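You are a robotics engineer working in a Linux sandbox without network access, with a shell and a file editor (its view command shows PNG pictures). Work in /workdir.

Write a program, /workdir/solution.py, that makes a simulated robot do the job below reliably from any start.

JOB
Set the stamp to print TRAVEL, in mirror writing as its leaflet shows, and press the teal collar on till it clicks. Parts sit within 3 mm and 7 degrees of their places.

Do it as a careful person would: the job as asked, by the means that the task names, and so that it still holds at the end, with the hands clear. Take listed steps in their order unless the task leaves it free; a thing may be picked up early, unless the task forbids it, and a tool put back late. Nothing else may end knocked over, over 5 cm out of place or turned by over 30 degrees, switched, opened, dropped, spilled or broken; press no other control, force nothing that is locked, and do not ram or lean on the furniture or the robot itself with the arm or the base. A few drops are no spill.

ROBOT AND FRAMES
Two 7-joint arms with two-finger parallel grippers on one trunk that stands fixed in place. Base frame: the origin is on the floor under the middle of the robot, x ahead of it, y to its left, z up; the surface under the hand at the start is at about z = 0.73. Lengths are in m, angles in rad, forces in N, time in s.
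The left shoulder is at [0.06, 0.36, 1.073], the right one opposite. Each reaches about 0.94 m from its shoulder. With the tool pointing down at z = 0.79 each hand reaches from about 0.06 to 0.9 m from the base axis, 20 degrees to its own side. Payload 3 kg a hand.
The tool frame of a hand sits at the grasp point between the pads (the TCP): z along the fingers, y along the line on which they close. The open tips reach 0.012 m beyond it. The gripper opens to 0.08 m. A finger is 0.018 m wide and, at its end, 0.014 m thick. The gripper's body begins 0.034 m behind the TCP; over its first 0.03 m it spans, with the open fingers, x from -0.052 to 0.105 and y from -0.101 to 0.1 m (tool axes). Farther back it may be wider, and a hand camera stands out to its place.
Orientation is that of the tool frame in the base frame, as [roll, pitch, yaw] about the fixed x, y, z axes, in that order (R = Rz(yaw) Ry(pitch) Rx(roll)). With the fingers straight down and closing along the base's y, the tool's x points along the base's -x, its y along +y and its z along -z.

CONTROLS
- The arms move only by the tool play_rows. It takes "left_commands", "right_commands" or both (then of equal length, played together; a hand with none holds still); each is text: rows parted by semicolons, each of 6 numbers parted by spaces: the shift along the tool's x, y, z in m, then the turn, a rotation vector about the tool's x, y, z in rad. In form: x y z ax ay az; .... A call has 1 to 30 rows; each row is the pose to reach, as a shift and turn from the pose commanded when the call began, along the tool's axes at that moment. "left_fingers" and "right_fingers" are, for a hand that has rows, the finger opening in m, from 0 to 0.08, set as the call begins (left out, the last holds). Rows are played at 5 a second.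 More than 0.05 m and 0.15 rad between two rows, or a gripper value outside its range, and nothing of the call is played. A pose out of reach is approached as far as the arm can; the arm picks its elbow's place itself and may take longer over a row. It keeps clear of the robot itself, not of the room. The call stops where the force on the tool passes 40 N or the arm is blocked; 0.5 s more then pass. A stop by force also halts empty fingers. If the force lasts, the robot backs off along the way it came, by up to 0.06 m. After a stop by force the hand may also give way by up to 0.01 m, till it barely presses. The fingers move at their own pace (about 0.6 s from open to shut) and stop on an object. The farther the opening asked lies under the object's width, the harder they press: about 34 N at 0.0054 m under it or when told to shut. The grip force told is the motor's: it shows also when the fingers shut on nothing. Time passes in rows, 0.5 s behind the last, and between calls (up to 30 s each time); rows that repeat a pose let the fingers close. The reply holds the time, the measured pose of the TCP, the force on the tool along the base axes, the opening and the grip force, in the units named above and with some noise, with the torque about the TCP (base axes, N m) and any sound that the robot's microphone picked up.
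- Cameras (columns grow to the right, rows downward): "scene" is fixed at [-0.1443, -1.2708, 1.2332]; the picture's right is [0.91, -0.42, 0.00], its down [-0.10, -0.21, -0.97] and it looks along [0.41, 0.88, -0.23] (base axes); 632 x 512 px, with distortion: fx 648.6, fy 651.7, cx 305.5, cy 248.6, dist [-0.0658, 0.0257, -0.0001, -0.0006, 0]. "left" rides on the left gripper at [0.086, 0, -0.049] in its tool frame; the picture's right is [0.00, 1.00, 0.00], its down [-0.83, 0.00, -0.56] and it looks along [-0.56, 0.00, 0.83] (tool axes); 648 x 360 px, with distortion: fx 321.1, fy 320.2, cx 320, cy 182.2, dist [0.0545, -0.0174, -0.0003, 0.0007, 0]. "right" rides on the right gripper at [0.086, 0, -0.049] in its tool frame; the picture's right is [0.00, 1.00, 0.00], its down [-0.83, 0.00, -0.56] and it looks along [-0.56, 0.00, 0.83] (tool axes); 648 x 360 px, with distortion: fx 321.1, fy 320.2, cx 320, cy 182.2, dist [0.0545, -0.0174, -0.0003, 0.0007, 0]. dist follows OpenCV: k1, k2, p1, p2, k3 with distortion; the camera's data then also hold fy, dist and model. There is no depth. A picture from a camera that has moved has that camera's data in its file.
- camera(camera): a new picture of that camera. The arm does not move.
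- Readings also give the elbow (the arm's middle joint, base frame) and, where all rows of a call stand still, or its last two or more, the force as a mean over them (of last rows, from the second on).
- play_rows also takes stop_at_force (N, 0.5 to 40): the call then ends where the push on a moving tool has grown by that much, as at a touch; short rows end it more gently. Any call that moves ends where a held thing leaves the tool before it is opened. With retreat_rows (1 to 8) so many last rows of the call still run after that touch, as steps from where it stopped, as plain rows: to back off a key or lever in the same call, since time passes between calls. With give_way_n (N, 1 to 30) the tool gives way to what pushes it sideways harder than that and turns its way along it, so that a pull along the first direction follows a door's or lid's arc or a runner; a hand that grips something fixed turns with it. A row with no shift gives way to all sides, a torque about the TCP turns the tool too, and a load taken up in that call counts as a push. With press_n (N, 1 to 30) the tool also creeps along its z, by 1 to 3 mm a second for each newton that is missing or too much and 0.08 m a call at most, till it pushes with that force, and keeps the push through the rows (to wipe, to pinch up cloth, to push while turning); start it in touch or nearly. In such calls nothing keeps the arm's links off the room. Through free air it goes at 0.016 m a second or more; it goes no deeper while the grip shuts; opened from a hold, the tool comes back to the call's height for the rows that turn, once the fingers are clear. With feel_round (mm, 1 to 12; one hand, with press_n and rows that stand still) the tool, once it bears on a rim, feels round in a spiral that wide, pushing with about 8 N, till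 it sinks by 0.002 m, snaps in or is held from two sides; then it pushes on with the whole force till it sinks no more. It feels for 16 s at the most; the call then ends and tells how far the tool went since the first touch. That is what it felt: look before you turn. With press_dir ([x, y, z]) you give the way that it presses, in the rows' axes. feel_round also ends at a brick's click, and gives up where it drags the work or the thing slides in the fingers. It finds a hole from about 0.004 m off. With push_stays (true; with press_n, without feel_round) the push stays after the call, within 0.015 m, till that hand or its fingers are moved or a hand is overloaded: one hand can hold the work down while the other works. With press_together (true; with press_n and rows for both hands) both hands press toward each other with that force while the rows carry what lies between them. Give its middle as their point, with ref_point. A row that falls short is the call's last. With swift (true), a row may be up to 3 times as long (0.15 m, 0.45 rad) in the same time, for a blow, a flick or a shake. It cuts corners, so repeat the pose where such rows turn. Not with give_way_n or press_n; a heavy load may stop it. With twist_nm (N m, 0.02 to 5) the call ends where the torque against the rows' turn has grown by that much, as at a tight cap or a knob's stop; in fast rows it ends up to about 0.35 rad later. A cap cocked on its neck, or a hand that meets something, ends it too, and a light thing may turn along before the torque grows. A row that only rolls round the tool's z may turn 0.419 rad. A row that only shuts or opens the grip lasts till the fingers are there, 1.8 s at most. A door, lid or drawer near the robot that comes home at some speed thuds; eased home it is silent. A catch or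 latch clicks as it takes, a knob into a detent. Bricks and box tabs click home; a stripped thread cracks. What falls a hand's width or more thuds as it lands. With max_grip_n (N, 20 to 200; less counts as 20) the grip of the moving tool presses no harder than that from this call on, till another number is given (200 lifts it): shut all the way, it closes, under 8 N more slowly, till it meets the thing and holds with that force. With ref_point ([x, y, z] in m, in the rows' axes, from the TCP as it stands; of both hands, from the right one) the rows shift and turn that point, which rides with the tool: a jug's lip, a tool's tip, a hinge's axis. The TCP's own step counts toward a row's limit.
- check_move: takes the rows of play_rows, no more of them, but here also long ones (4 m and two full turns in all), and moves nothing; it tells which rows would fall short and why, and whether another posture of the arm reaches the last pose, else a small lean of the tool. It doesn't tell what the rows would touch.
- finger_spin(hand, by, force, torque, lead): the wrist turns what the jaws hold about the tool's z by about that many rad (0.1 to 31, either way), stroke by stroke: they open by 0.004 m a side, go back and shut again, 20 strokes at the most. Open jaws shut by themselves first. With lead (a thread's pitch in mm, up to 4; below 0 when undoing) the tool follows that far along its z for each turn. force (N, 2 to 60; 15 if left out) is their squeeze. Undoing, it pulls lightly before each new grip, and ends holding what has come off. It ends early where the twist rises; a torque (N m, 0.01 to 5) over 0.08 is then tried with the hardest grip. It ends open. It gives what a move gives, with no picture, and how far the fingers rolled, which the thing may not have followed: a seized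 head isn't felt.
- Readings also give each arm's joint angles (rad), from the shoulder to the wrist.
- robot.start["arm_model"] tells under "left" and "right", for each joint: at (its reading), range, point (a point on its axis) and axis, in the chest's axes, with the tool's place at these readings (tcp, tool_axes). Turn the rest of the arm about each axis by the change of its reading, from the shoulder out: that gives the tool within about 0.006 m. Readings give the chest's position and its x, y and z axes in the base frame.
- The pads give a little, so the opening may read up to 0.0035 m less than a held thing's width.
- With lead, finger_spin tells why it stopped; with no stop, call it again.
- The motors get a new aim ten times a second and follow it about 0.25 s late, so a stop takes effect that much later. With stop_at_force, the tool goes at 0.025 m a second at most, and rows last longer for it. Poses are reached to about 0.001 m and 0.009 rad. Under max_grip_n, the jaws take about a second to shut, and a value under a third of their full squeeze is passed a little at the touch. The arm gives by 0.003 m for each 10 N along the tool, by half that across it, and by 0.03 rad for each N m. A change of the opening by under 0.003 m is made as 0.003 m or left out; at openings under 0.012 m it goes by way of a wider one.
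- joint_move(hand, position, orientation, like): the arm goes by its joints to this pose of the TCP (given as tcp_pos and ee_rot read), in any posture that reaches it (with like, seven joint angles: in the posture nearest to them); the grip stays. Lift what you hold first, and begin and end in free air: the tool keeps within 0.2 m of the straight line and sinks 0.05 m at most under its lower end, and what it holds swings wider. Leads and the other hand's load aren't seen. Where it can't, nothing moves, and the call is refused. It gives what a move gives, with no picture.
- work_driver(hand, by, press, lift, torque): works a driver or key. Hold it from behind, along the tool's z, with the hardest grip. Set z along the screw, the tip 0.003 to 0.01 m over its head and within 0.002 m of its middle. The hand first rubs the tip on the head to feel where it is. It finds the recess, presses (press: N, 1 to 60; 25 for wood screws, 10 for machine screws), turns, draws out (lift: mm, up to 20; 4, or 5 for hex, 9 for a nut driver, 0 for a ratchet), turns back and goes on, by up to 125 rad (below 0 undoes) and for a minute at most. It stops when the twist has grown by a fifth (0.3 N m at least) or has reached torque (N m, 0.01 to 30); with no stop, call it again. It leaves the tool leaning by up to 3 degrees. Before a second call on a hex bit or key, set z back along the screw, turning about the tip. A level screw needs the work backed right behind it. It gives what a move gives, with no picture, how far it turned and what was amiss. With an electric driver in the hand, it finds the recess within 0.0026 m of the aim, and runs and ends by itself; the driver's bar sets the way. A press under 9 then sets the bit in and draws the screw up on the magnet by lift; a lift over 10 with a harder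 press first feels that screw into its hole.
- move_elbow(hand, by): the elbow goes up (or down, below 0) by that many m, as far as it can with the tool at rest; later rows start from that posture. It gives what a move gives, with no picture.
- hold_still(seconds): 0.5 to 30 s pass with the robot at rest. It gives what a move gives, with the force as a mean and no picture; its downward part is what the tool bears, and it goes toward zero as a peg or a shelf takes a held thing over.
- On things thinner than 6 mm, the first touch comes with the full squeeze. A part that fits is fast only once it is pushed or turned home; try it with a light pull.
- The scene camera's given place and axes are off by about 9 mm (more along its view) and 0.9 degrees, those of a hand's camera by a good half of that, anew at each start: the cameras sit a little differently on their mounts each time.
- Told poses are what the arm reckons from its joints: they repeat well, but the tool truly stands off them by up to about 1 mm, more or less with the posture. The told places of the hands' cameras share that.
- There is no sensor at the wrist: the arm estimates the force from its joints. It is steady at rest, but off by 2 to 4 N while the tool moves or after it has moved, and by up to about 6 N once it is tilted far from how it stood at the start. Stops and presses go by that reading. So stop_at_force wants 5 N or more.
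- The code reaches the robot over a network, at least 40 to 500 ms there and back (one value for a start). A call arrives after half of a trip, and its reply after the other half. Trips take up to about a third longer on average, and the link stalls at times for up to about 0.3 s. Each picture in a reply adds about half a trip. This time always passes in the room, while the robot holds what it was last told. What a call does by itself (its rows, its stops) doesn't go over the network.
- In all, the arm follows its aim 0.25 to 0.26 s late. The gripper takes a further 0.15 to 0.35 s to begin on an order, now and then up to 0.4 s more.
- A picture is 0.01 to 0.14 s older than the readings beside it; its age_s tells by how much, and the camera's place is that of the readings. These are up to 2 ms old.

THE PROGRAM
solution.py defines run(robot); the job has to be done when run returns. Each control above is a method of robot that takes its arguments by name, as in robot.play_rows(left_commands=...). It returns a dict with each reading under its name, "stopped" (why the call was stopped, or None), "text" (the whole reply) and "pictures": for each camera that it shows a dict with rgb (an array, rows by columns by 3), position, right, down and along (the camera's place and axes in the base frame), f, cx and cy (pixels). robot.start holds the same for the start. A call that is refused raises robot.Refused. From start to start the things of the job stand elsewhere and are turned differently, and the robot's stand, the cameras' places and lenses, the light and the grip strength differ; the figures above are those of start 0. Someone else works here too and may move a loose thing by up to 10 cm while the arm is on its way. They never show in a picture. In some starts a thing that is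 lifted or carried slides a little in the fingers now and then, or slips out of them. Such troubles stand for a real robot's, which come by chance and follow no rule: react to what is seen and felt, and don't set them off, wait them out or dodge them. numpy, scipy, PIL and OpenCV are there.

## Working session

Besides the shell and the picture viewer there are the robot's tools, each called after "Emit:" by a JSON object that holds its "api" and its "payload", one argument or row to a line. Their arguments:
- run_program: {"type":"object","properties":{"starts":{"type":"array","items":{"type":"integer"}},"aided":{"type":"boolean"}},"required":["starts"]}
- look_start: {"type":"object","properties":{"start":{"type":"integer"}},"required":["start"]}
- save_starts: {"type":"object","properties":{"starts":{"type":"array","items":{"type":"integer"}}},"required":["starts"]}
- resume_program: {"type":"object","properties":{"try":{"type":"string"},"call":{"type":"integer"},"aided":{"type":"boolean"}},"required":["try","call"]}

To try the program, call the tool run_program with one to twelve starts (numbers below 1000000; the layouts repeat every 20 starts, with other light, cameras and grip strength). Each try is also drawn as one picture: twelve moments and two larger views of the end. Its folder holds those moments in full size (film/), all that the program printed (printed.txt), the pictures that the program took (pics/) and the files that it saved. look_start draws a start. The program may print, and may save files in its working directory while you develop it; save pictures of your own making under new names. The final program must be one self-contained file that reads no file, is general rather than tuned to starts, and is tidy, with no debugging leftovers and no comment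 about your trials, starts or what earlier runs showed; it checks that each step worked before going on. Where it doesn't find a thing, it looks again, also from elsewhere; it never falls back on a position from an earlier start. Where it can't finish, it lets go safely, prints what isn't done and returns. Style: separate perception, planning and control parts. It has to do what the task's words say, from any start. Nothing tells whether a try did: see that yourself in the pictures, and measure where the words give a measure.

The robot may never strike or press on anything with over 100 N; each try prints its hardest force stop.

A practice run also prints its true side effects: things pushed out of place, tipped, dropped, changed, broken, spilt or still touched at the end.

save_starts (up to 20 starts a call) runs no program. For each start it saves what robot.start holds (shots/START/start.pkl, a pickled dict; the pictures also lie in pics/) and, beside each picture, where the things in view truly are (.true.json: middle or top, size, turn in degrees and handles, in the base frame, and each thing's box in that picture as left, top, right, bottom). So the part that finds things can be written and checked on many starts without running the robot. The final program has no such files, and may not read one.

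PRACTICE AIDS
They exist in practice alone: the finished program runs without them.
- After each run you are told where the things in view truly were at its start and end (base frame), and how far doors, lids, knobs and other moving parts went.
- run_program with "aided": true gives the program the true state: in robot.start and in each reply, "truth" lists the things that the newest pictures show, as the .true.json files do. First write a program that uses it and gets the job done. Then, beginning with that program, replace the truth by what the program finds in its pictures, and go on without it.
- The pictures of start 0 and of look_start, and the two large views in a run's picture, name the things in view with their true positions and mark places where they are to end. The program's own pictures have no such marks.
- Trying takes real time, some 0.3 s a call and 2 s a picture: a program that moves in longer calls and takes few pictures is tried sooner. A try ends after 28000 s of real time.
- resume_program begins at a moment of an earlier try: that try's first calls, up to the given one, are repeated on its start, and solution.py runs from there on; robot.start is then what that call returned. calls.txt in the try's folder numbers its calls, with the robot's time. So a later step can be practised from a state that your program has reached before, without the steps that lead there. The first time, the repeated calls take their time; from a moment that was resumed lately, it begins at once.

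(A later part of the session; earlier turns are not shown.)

Emit:
{"api": "run_program", "payload": {
  "starts": [200,201,202,203,204,205,206,207,208,209]
}}

```text
start 200: the program ran to its end; ended at 608 s after 289 calls; force stops 0; side effects: none; picture: runs/022_start200/film.png
truly, at the start (base frame, m): type holder middle [0.379, 0.301, 0.743], turned 78.0 degrees; letter l block middle [0.514, 0.368, 0.744], turned 157.0 degrees; letter e block middle [0.477, 0.194, 0.744], turned -22.0 degrees; letter v block middle [0.372, -0.119, 0.744], turned 53.0 degrees; letter a block middle [0.482, -0.035, 0.744], turned 141.0 degrees; letter r block middle [0.512, -0.096, 0.744], turned -90.0 degrees; letter t block middle [0.505, 0.261, 0.744], turned -155.0 degrees; locking collar middle [0.396, 0.084, 0.734], turned -27.0 degrees; stamp leaflet middle [0.683, 0.057, 0.863], turned -89.0 degrees; letter s block middle [0.502, 0.315, 0.744], turned -85.0 degrees; letter o block middle [0.552, -0.24, 0.744], turned -96.0 degrees
truly, at the end (base frame, m): type holder middle [0.379, 0.302, 0.743], turned 77.0 degrees; letter l block middle [0.37, 0.261, 0.756], turned 77.0 degrees; letter e block middle [0.373, 0.276, 0.756], turned 77.0 degrees; letter v block middle [0.377, 0.292, 0.756], turned 77.0 degrees; letter a block middle [0.381, 0.31, 0.756], turned 77.0 degrees; letter r block middle [0.384, 0.327, 0.756], turned 77.0 degrees; letter t block middle [0.388, 0.343, 0.756], turned 77.0 degrees; locking collar middle [0.379, 0.302, 0.755], turned -103.0 degrees; tape hub middle [0.4, -0.487, 0.757], turned -90.0 degrees; tape hub middle [0.484, -0.487, 0.757], turned -90.0 degrees; tape hub middle [0.4, -0.403, 0.757],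 turned -90.0 degrees; tape hub middle [0.484, -0.403, 0.757], turned -90.0 degrees; hub block middle [0.442, -0.445, 0.739], turned -90.0 degrees; letter s block middle [0.502, 0.315, 0.744], turned -85.0 degrees; dispenser leaflet middle [0.731, -0.66, 0.863], turned -90.0 degrees; letter o block middle [0.552, -0.24, 0.744], turned -96.0 degrees
The stamp is set to TRAVEL and its collar has clicked.

start 201: the program ran to its end; ended at 460 s after 221 calls; force stops 0; side effects: none; picture: runs/022_start201/film.png
truly, at the start (base frame, m): type holder middle [0.361, 0.008, 0.743], turned 69.0 degrees; letter l block middle [0.414, 0.267, 0.744], turned 97.0 degrees; letter e block middle [0.45, 0.072, 0.744], turned -10.0 degrees; letter v block middle [0.611, 0.002, 0.744], turned -7.0 degrees; letter a block middle [0.279, 0.048, 0.744], turned -107.0 degrees; letter r block middle [0.62, -0.061, 0.744], turned -176.0 degrees; letter t block middle [0.484, 0.148, 0.744], turned 173.0 degrees; locking collar middle [0.365, -0.228, 0.734], turned -154.0 degrees; letter o block middle [0.552, -0.24, 0.744], turned -96.0 degrees; letter s block middle [0.502, 0.315, 0.744], turned -85.0 degrees; stamp leaflet middle [0.757, -0.032, 0.863], turned -86.0 degrees; tape hub middle [0.484, -0.403, 0.757], turned -90.0 degrees; tape hub middle [0.4, -0.403, 0.757], turned -90.0 degrees; tape hub middle [0.484, -0.487, 0.757], turned -90.0 degrees; hub block middle [0.442, -0.445, 0.739], turned -90.0 degrees; tape hub middle [0.4, -0.487, 0.757], turned -90.0 degrees
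truly, at the end (base frame, m): type holder middle [0.361, 0.008, 0.743], turned 69.0 degrees; letter l block middle [0.346, -0.031, 0.756], turned 70.0 degrees; letter e block middle [0.352, -0.017, 0.756], turned 70.0 degrees; letter v block middle [0.358, -0.001, 0.756], turned 70.0 degrees; letter a block middle [0.364, 0.016, 0.756], turned 70.0 degrees; letter r block middle [0.37, 0.032, 0.756], turned 69.0 degrees; letter t block middle [0.376, 0.047, 0.756], turned 69.0 degrees; locking collar middle [0.361, 0.008, 0.755], turned -110.0 degrees; tape hub middle [0.4, -0.487, 0.757], turned -90.0 degrees; tape hub middle [0.484, -0.487, 0.757], turned -90.0 degrees; tape hub middle [0.4, -0.403, 0.757], turned -90.0 degrees; tape hub middle [0.484, -0.403, 0.757], turned -90.0 degrees; hub block middle [0.442, -0.445, 0.739], turned -90.0 degrees; letter s block middle [0.502, 0.315, 0.744], turned -85.0 degrees; dispenser leaflet middle [0.731, -0.66, 0.863], turned -90.0 degrees; letter o block middle [0.552, -0.24, 0.744], turned -96.0 degrees
The stamp is set to TRAVEL and its collar has clicked.

start 202: the program ran to its end; ended at 486 s after 261 calls; force stops 0; side effects: none; picture: runs/022_start202/film.png
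truly, at the start (base frame, m): type holder middle [0.509, 0.192, 0.743], turned 43.0 degrees; letter l block middle [0.383, 0.249, 0.744], turned 105.0 degrees; letter e block middle [0.504, 0.075, 0.744], turned 44.0 degrees; letter v block middle [0.282, 0.016, 0.744], turned 132.0 degrees; letter a block middle [0.618, 0.102, 0.744], turned -57.0 degrees; letter r block middle [0.397, 0.121, 0.744], turned 2.0 degrees; letter t block middle [0.697, 0.346, 0.744], turned 154.0 degrees; locking collar middle [0.418, -0.13, 0.734], turned -82.0 degrees; letter o block middle [0.552, -0.14, 0.744], turned -96.0 degrees; stamp leaflet middle [0.757, 0.094, 0.863], turned -88.0 degrees; letter s block middle [0.502, 0.415, 0.744], turned -85.0 degrees; tape hub middle [0.484, -0.303, 0.757], turned -90.0 degrees; tape hub middle [0.4, -0.303, 0.757], turned -90.0 degrees; hub block middle [0.442, -0.345, 0.739], turned -90.0 degrees
truly, at the end (base frame, m): type holder middle [0.509, 0.192, 0.743], turned 44.0 degrees; letter l block middle [0.479, 0.163, 0.756], turned 43.0 degrees; letter e block middle [0.49, 0.174, 0.756], turned 43.0 degrees; letter v block middle [0.502, 0.185, 0.756], turned 43.0 degrees; letter a block middle [0.515, 0.198, 0.756], turned 43.0 degrees; letter r block middle [0.528, 0.209, 0.756], turned 43.0 degrees; letter t block middle [0.54, 0.221, 0.756], turned 44.0 degrees; locking collar middle [0.509, 0.192, 0.755], turned -136.0 degrees; tape hub middle [0.4, -0.387, 0.757], turned -90.0 degrees; tape hub middle [0.484, -0.387, 0.757], turned -90.0 degrees; letter s block middle [0.502, 0.415, 0.744], turned -85.0 degrees; hub block middle [0.442, -0.345, 0.739], turned -90.0 degrees; tape hub middle [0.4, -0.303, 0.757], turned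 -90.0 degrees; tape hub middle [0.484, -0.303, 0.757], turned -90.0 degrees; dispenser leaflet middle [0.731, -0.56, 0.863], turned -90.0 degrees
Again, as the fingers did not find the R.
The stamp is set to TRAVEL and its collar has clicked.

start 203: the program ran to its end; ended at 407 s after 213 calls; force stops 0; side effects: none; picture: runs/022_start203/film.png
truly, at the start (base frame, m): type holder middle [0.508, -0.036, 0.743], turned 156.0 degrees; letter l block middle [0.535, 0.104, 0.744], turned 36.0 degrees; letter e block middle [0.349, 0.096, 0.744], turned 142.0 degrees; letter v block middle [0.327, -0.31, 0.744], turned 86.0 degrees; letter a block middle [0.55, -0.119, 0.744], turned -45.0 degrees; letter r block middle [0.645, -0.229, 0.744], turned 146.0 degrees; letter t block middle [0.468, 0.114, 0.744], turned -99.0 degrees; locking collar middle [0.395, -0.193, 0.734], turned -29.0 degrees; letter s block middle [0.552, 0.215, 0.744], turned -85.0 degrees; letter o block middle [0.602, -0.34, 0.744], turned -96.0 degrees; stamp leaflet middle [0.78, 0.047, 0.863], turned -104.0 degrees; tape hub middle [0.534, -0.503, 0.757], turned -90.0 degrees; hub block middle [0.492, -0.545, 0.739], turned -90.0 degrees
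truly, at the end (base frame, m): type holder middle [0.508, -0.036, 0.743], turned 156.0 degrees; letter l block middle [0.547, -0.053, 0.756], turned 156.0 degrees; letter e block middle [0.532, -0.046, 0.756], turned 157.0 degrees; letter v block middle [0.516, -0.039, 0.756], turned 156.0 degrees; letter a block middle [0.5, -0.032, 0.756], turned 156.0 degrees; letter r block middle [0.484, -0.025, 0.756], turned 156.0 degrees; letter t block middle [0.469, -0.018, 0.756], turned 156.0 degrees; locking collar middle [0.508, -0.036, 0.755], turned -23.0 degrees; tape hub middle [0.45, -0.503, 0.757], turned -90.0 degrees; tape hub middle [0.45, -0.587, 0.757], turned -90.0 degrees; tape hub middle [0.534, -0.503, 0.757], turned -90.0 degrees; hub block middle [0.492, -0.545, 0.739], turned -90.0 degrees; tape hub middle [0.534, -0.587, 0.757], turned -90.0 degrees; letter o block middle [0.602, -0.34, 0.744], turned -96.0 degrees
The stamp is set to TRAVEL and its collar has clicked.

start 204: the program ran to its end; ended at 474 s after 237 calls; force stops 0; side effects: none; picture: runs/022_start204/film.png
truly, at the start (base frame, m): type holder middle [0.503, 0.173, 0.743], turned 4.0 degrees; letter l block middle [0.466, -0.004, 0.744], turned -77.0 degrees; letter e block middle [0.572, 0.299, 0.744], turned 49.0 degrees; letter v block middle [0.584, 0.092, 0.744], turned 129.0 degrees; letter a block middle [0.595, -0.034, 0.744], turned -83.0 degrees; letter r block middle [0.44, 0.098, 0.744], turned 68.0 degrees; letter t block middle [0.349, 0.028, 0.744], turned -55.0 degrees; locking collar middle [0.425, -0.2, 0.734], turned -7.0 degrees; letter s block middle [0.502, 0.315, 0.744], turned -85.0 degrees; stamp leaflet middle [0.747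, 0.09, 0.863], turned -96.0 degrees; letter o block middle [0.552, -0.24, 0.744], turned -96.0 degrees; tape hub middle [0.484, -0.403, 0.757], turned -90.0 degrees
truly, at the end (base frame, m): type holder middle [0.503, 0.173, 0.743], turned 4.0 degrees; letter l block middle [0.461, 0.171, 0.756], turned 4.0 degrees; letter e block middle [0.477, 0.172, 0.756], turned 4.0 degrees; letter v block middle [0.494, 0.173, 0.756], turned 4.0 degrees; letter a block middle [0.511, 0.174, 0.756], turned 4.0 degrees; letter r block middle [0.529, 0.175, 0.756], turned 4.0 degrees; letter t block middle [0.545, 0.176, 0.756], turned 4.0 degrees; locking collar middle [0.503, 0.173, 0.755], turned -176.0 degrees; tape hub middle [0.4, -0.487, 0.757], turned -90.0 degrees; tape hub middle [0.484, -0.487, 0.757], turned -90.0 degrees; tape hub middle [0.4, -0.403, 0.757], turned -90.0 degrees; tape hub middle [0.484, -0.403, 0.757], turned -90.0 degrees; hub block middle [0.442, -0.445, 0.739], turned -90.0 degrees; letter s block middle [0.502, 0.315, 0.744], turned -85.0 degrees; dispenser leaflet middle [0.731, -0.66, 0.863], turned -90.0 degrees; letter o block middle [0.552, -0.24, 0.744], turned -96.0 degrees
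Again, as the fingers did not find the R.
The stamp is set to TRAVEL and its collar has clicked.

start 205: the program ran to its end; ended at 694 s after 340 calls; force stops 0; side effects: none; picture: runs/022_start205/film.png
truly, at the start (base frame, m): type holder middle [0.417, 0.039, 0.743], turned -63.0 degrees; letter l block middle [0.458, 0.27, 0.744], turned 114.0 degrees; letter e block middle [0.606, 0.319, 0.744], turned -171.0 degrees; letter v block middle [0.565, -0.068, 0.744], turned -175.0 degrees; letter a block middle [0.568, 0.027, 0.744], turned -31.0 degrees; letter r block middle [0.551, 0.147, 0.744], turned -117.0 degrees; letter t block middle [0.678, 0.286, 0.744], turned -75.0 degrees; locking collar middle [0.372, -0.201, 0.734], turned -179.0 degrees; letter s block middle [0.502, 0.315, 0.744], turned -85.0 degrees; letter o block middle [0.552, -0.24, 0.744], turned -96.0 degrees; stamp leaflet middle [0.776, 0.011, 0.863], turned -94.0 degrees; tape hub middle [0.484, -0.403, 0.757], turned -90.0 degrees
truly, at the end (base frame, m): type holder middle [0.418, 0.039, 0.743], turned -63.0 degrees; letter l block middle [0.436, 0.001, 0.756], turned 116.0 degrees; letter e block middle [0.429, 0.015, 0.756], turned 116.0 degrees; letter v block middle [0.422, 0.03, 0.756], turned 116.0 degrees; letter a block middle [0.414, 0.046, 0.756], turned 116.0 degrees; letter r block middle [0.406, 0.062, 0.756], turned 116.0 degrees; letter t block middle [0.399, 0.077, 0.756], turned 116.0 degrees; locking collar middle [0.418, 0.039, 0.755], turned -64.0 degrees; tape hub middle [0.4, -0.487, 0.757], turned -90.0 degrees; tape hub middle [0.484, -0.487, 0.757], turned -90.0 degrees; tape hub middle [0.4, -0.403, 0.757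], turned -90.0 degrees; tape hub middle [0.484, -0.403, 0.757], turned -90.0 degrees; hub block middle [0.442, -0.445, 0.739], turned -90.0 degrees; letter s block middle [0.502, 0.315, 0.744], turned -85.0 degrees; dispenser leaflet middle [0.731, -0.66, 0.863], turned -90.0 degrees; letter o block middle [0.552, -0.24, 0.744], turned -96.0 degrees
Again, as the A slipped out of the fingers.
Again, as the A slipped out of the fingers.
Again, as the collar has slid in the fingers.
The stamp is set to TRAVEL and its collar has clicked.

start 206: the program ran to its end; ended at 563 s after 244 calls; force stops 0; side effects: none; picture: runs/022_start206/film.png
truly, at the start (base frame, m): type holder middle [0.471, 0.124, 0.743], turned -54.0 degrees; letter l block middle [0.469, 0.003, 0.744], turned -129.0 degrees; letter e block middle [0.595, -0.188, 0.744], turned 168.0 degrees; letter v block middle [0.521, 0.019, 0.744], turned -23.0 degrees; letter a block middle [0.591, 0.258, 0.744], turned -113.0 degrees; letter r block middle [0.433, -0.072, 0.744], turned -29.0 degrees; letter t block middle [0.561, 0.178, 0.744], turned -17.0 degrees; locking collar middle [0.456, -0.181, 0.734], turned 83.0 degrees; stamp leaflet middle [0.739, -0.012, 0.863], turned -85.0 degrees; letter s block middle [0.502, 0.265, 0.744], turned -85.0 degrees; letter o block middle [0.552, -0.29, 0.744], turned -96.0 degrees
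truly, at the end (base frame, m): type holder middle [0.471, 0.124, 0.743], turned -54.0 degrees; letter l block middle [0.496, 0.09, 0.756], turned 126.0 degrees; letter e block middle [0.486, 0.103, 0.756], turned 126.0 degrees; letter v block middle [0.477, 0.117, 0.756], turned 126.0 degrees; letter a block middle [0.466, 0.131, 0.756], turned 126.0 degrees; letter r block middle [0.456, 0.145, 0.756], turned 126.0 degrees; letter t block middle [0.446, 0.158, 0.756], turned 126.0 degrees; locking collar middle [0.471, 0.124, 0.755], turned 126.0 degrees; tape hub middle [0.4, -0.537, 0.757], turned -90.0 degrees; tape hub middle [0.4, -0.453, 0.757], turned -90.0 degrees; tape hub middle [0.484, -0.537, 0.757], turned -90.0 degrees; tape hub middle [0.484, -0.453, 0.757], turned -90.0 degrees; hub block middle [0.442, -0.495, 0.739], turned -90.0 degrees; letter o block middle [0.552, -0.29, 0.744], turned -96.0 degrees; letter s block middle [0.502, 0.265, 0.744], turned -85.0 degrees
Again, as the R has slid in the fingers.
The stamp is set to TRAVEL and its collar has clicked.

start 207: the program ran to its end; ended at 406 s after 212 calls; force stops 0; side effects: none; picture: runs/022_start207/film.png
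truly, at the start (base frame, m): type holder middle [0.438, 0.046, 0.743], turned -130.0 degrees; letter l block middle [0.52, 0.224, 0.744], turned -146.0 degrees; letter e block middle [0.461, 0.19, 0.744], turned -67.0 degrees; letter v block middle [0.447, -0.053, 0.744], turned 121.0 degrees; letter a block middle [0.396, 0.232, 0.744], turned -136.0 degrees; letter r block middle [0.404, 0.175, 0.744], turned -13.0 degrees; letter t block middle [0.387, 0.388, 0.744], turned -102.0 degrees; locking collar middle [0.379, -0.152, 0.734], turned 126.0 degrees; letter o block middle [0.552, -0.14, 0.744], turned -96.0 degrees; letter s block middle [0.502, 0.415, 0.744], turned -85.0 degrees; tape hub middle [0.484, -0.303, 0.757], turned -90.0 degrees; stamp leaflet middle [0.721, 0.218, 0.863], turned -98.0 degrees; tape hub middle [0.4, -0.303, 0.757], turned -90.0 degrees; hub block middle [0.442, -0.345, 0.739], turned -90.0 degrees
truly, at the end (base frame, m): type holder middle [0.438, 0.046, 0.743], turned -130.0 degrees; letter l block middle [0.411, 0.013, 0.756], turned 51.0 degrees; letter e block middle [0.421, 0.026, 0.756], turned 50.0 degrees; letter v block middle [0.432, 0.039, 0.756], turned 50.0 degrees; letter a block middle [0.443, 0.053, 0.756], turned 50.0 degrees; letter r block middle [0.454, 0.066, 0.756], turned 50.0 degrees; letter t block middle [0.465, 0.079, 0.756], turned 50.0 degrees; locking collar middle [0.438, 0.046, 0.755], turned 50.0 degrees; tape hub middle [0.4, -0.387, 0.757], turned -90.0 degrees; tape hub middle [0.484, -0.387, 0.757], turned -90.0 degrees; letter s block middle [0.502, 0.415, 0.744], turned -85.0 degrees; hub block middle [0.442, -0.345, 0.739], turned -90.0 degrees; tape hub middle [0.4, -0.303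, 0.757], turned -90.0 degrees; tape hub middle [0.484, -0.303, 0.757], turned -90.0 degrees; dispenser leaflet middle [0.731, -0.56, 0.863], turned -90.0 degrees
The stamp is set to TRAVEL and its collar has clicked.

start 208: the program ran to its end; ended at 548 s after 281 calls; force stops 0; side effects: none; picture: runs/022_start208/film.png
truly, at the start (base frame, m): type holder middle [0.462, 0.134, 0.743], turned -60.0 degrees; letter l block middle [0.435, 0.258, 0.744], turned -54.0 degrees; letter e block middle [0.612, 0.253, 0.744], turned -112.0 degrees; letter v block middle [0.615, 0.199, 0.744], turned 69.0 degrees; letter a block middle [0.629, -0.053, 0.744], turned 112.0 degrees; letter r block middle [0.569, 0.151, 0.744], turned 142.0 degrees; letter t block middle [0.719, 0.326, 0.744], turned 8.0 degrees; locking collar middle [0.438, -0.126, 0.734], turned -117.0 degrees; letter s block middle [0.552, 0.315, 0.744], turned -85.0 degrees; letter o block middle [0.602, -0.24, 0.744], turned -96.0 degrees; stamp leaflet middle [0.823, 0.042, 0.863], turned -85.0 degrees
truly, at the end (base frame, m): type holder middle [0.461, 0.134, 0.743], turned -60.0 degrees; letter l block middle [0.482, 0.098, 0.756], turned 120.0 degrees; letter e block middle [0.474, 0.112, 0.756], turned 120.0 degrees; letter v block middle [0.465, 0.126, 0.756], turned 120.0 degrees; letter a block middle [0.456, 0.142, 0.756], turned 120.0 degrees; letter r block middle [0.448, 0.157, 0.756], turned 120.0 degrees; letter t block middle [0.44, 0.171, 0.756], turned 120.0 degrees; locking collar middle [0.461, 0.134, 0.755], turned -60.0 degrees; tape hub middle [0.45, -0.487, 0.757], turned -90.0 degrees; tape hub middle [0.45, -0.403, 0.757], turned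 -90.0 degrees; tape hub middle [0.534, -0.487, 0.757], turned -90.0 degrees; hub block middle [0.492, -0.445, 0.739], turned -90.0 degrees; tape hub middle [0.534, -0.403, 0.757], turned -90.0 degrees; letter s block middle [0.552, 0.315, 0.744], turned -85.0 degrees
Again, as the E slipped out of the fingers.
Again, as the E slipped out of the fingers.
Again, as the L has slid in the fingers.
The stamp is set to TRAVEL and its collar has clicked.

start 209: the program ran to its end; ended at 505 s after 237 calls; force stops 0; side effects: none; picture: runs/022_start209/film.png
truly, at the start (base frame, m): type holder middle [0.464, -0.201, 0.743], turned -99.0 degrees; letter l block middle [0.598, 0.292, 0.744], turned 29.0 degrees; letter e block middle [0.679, 0.318, 0.744], turned 38.0 degrees; letter v block middle [0.433, -0.098, 0.744], turned 175.0 degrees; letter a block middle [0.423, -0.025, 0.744], turned 36.0 degrees; letter r block middle [0.37, 0.049, 0.744], turned 178.0 degrees; letter t block middle [0.414, 0.128, 0.744], turned 32.0 degrees; locking collar middle [0.525, 0.185, 0.734], turned 66.0 degrees; letter s block middle [0.502, 0.315, 0.744], turned -85.0 degrees; letter o block middle [0.552, -0.24, 0.744], turned -96.0 degrees; stamp leaflet middle [0.762, 0.027, 0.863], turned -103.0 degrees; tape hub middle [0.484, -0.403, 0.757], turned -90.0 degrees; tape hub middle [0.4, -0.403, 0.757], turned -90.0 degrees; hub block middle [0.442, -0.445, 0.739], turned -90.0 degrees; tape hub middle [0.484, -0.487, 0.757], turned -90.0 degrees
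truly, at the end (base frame, m): type holder middle [0.464, -0.201, 0.743], turned -99.0 degrees; letter l block middle [0.457, -0.244, 0.756], turned 82.0 degrees; letter e block middle [0.46, -0.228, 0.756], turned 82.0 degrees; letter v block middle [0.462, -0.211, 0.756], turned 81.0 degrees; letter a block middle [0.465, -0.193, 0.756], turned 81.0 degrees; letter r block middle [0.468, -0.176, 0.756], turned 81.0 degrees; letter t block middle [0.47, -0.159, 0.756], turned 81.0 degrees; locking collar middle [0.464, -0.201, 0.755], turned 81.0 degrees; tape hub middle [0.4, -0.487, 0.757], turned -90.0 degrees; tape hub middle [0.484, -0.487, 0.757], turned -90.0 degrees; tape hub middle [0.4, -0.403, 0.757], turned -90.0 degrees; tape hub middle [0.484, -0.403, 0.757], turned -90.0 degrees; hub block middle [0.442, -0.445, 0.739], turned -90.0 degrees; letter s block middle [0.502, 0.315, 0.744], turned -85.0 degrees; dispenser leaflet middle [0.731, -0.66, 0.863], turned -90.0 degrees; letter o block middle [0.552, -0.24, 0.744], turned -96.0 degrees
The stamp is set to TRAVEL and its collar has clicked.
```

View /workdir/runs/022_start205/film.png

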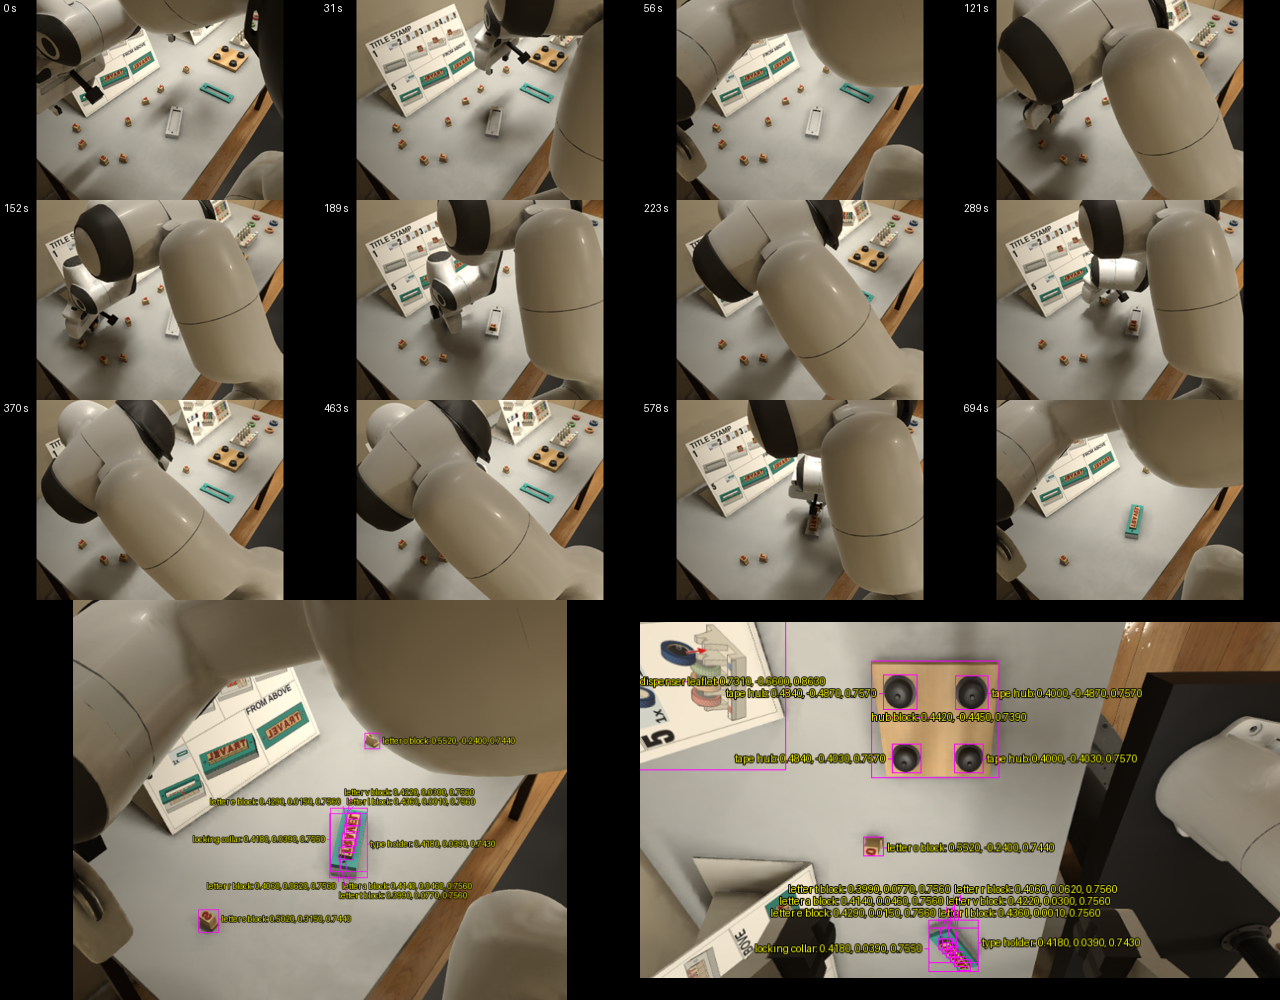

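```bash
cd /workdir && ls runs/022_start205 runs/022_start205/film; ls runs/022_start205/pics | tail -5; cat runs/022_start205/printed.txt
```

```text
runs/022_start205:
calls.txt
film
film.png
pics
printed.txt
solution.py

runs/022_start205/film:
00_0s.png
01_31s.png
02_56s.png
03_121s.png
04_152s.png
05_189s.png
06_223s.png
07_289s.png
08_370s.png
09_463s.png
10_578s.png
11_694s.png
347_left.png
352_left.json
352_left.png
380_left.json
380_left.png
Again, as the A slipped out of the fingers.
Again, as the A slipped out of the fingers.
Again, as the collar has slid in the fingers.
The stamp is set to TRAVEL and its collar has clicked.
```

```bash
cd /workdir && cat > tmp/last.py <<'E'
import sys,glob,cv2,numpy as np
ims=[]
for d in sorted(glob.glob('/workdir/runs/%s_start*'%sys.argv[1])):
    f=sorted(glob.glob(d+'/pics/*.png'),key=lambda p:int(p.split('/')[-1].split('_')[0]))[-1]
    im=cv2.imread(f)[20:320,110:540].copy()
    cv2.putText(im,d[-3:],(5,20),0,0.7,(0,255,255),2); ims.append(im)
while len(ims)%3: ims.append(ims[0]*0)
cv2.imwrite('/workdir/tmp/last.png',np.vstack([np.hstack(ims[i:i+3]) for i in range(0,len(ims),3)]))
E
python3 tmp/last.py 022
```

```text
(no output)
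```

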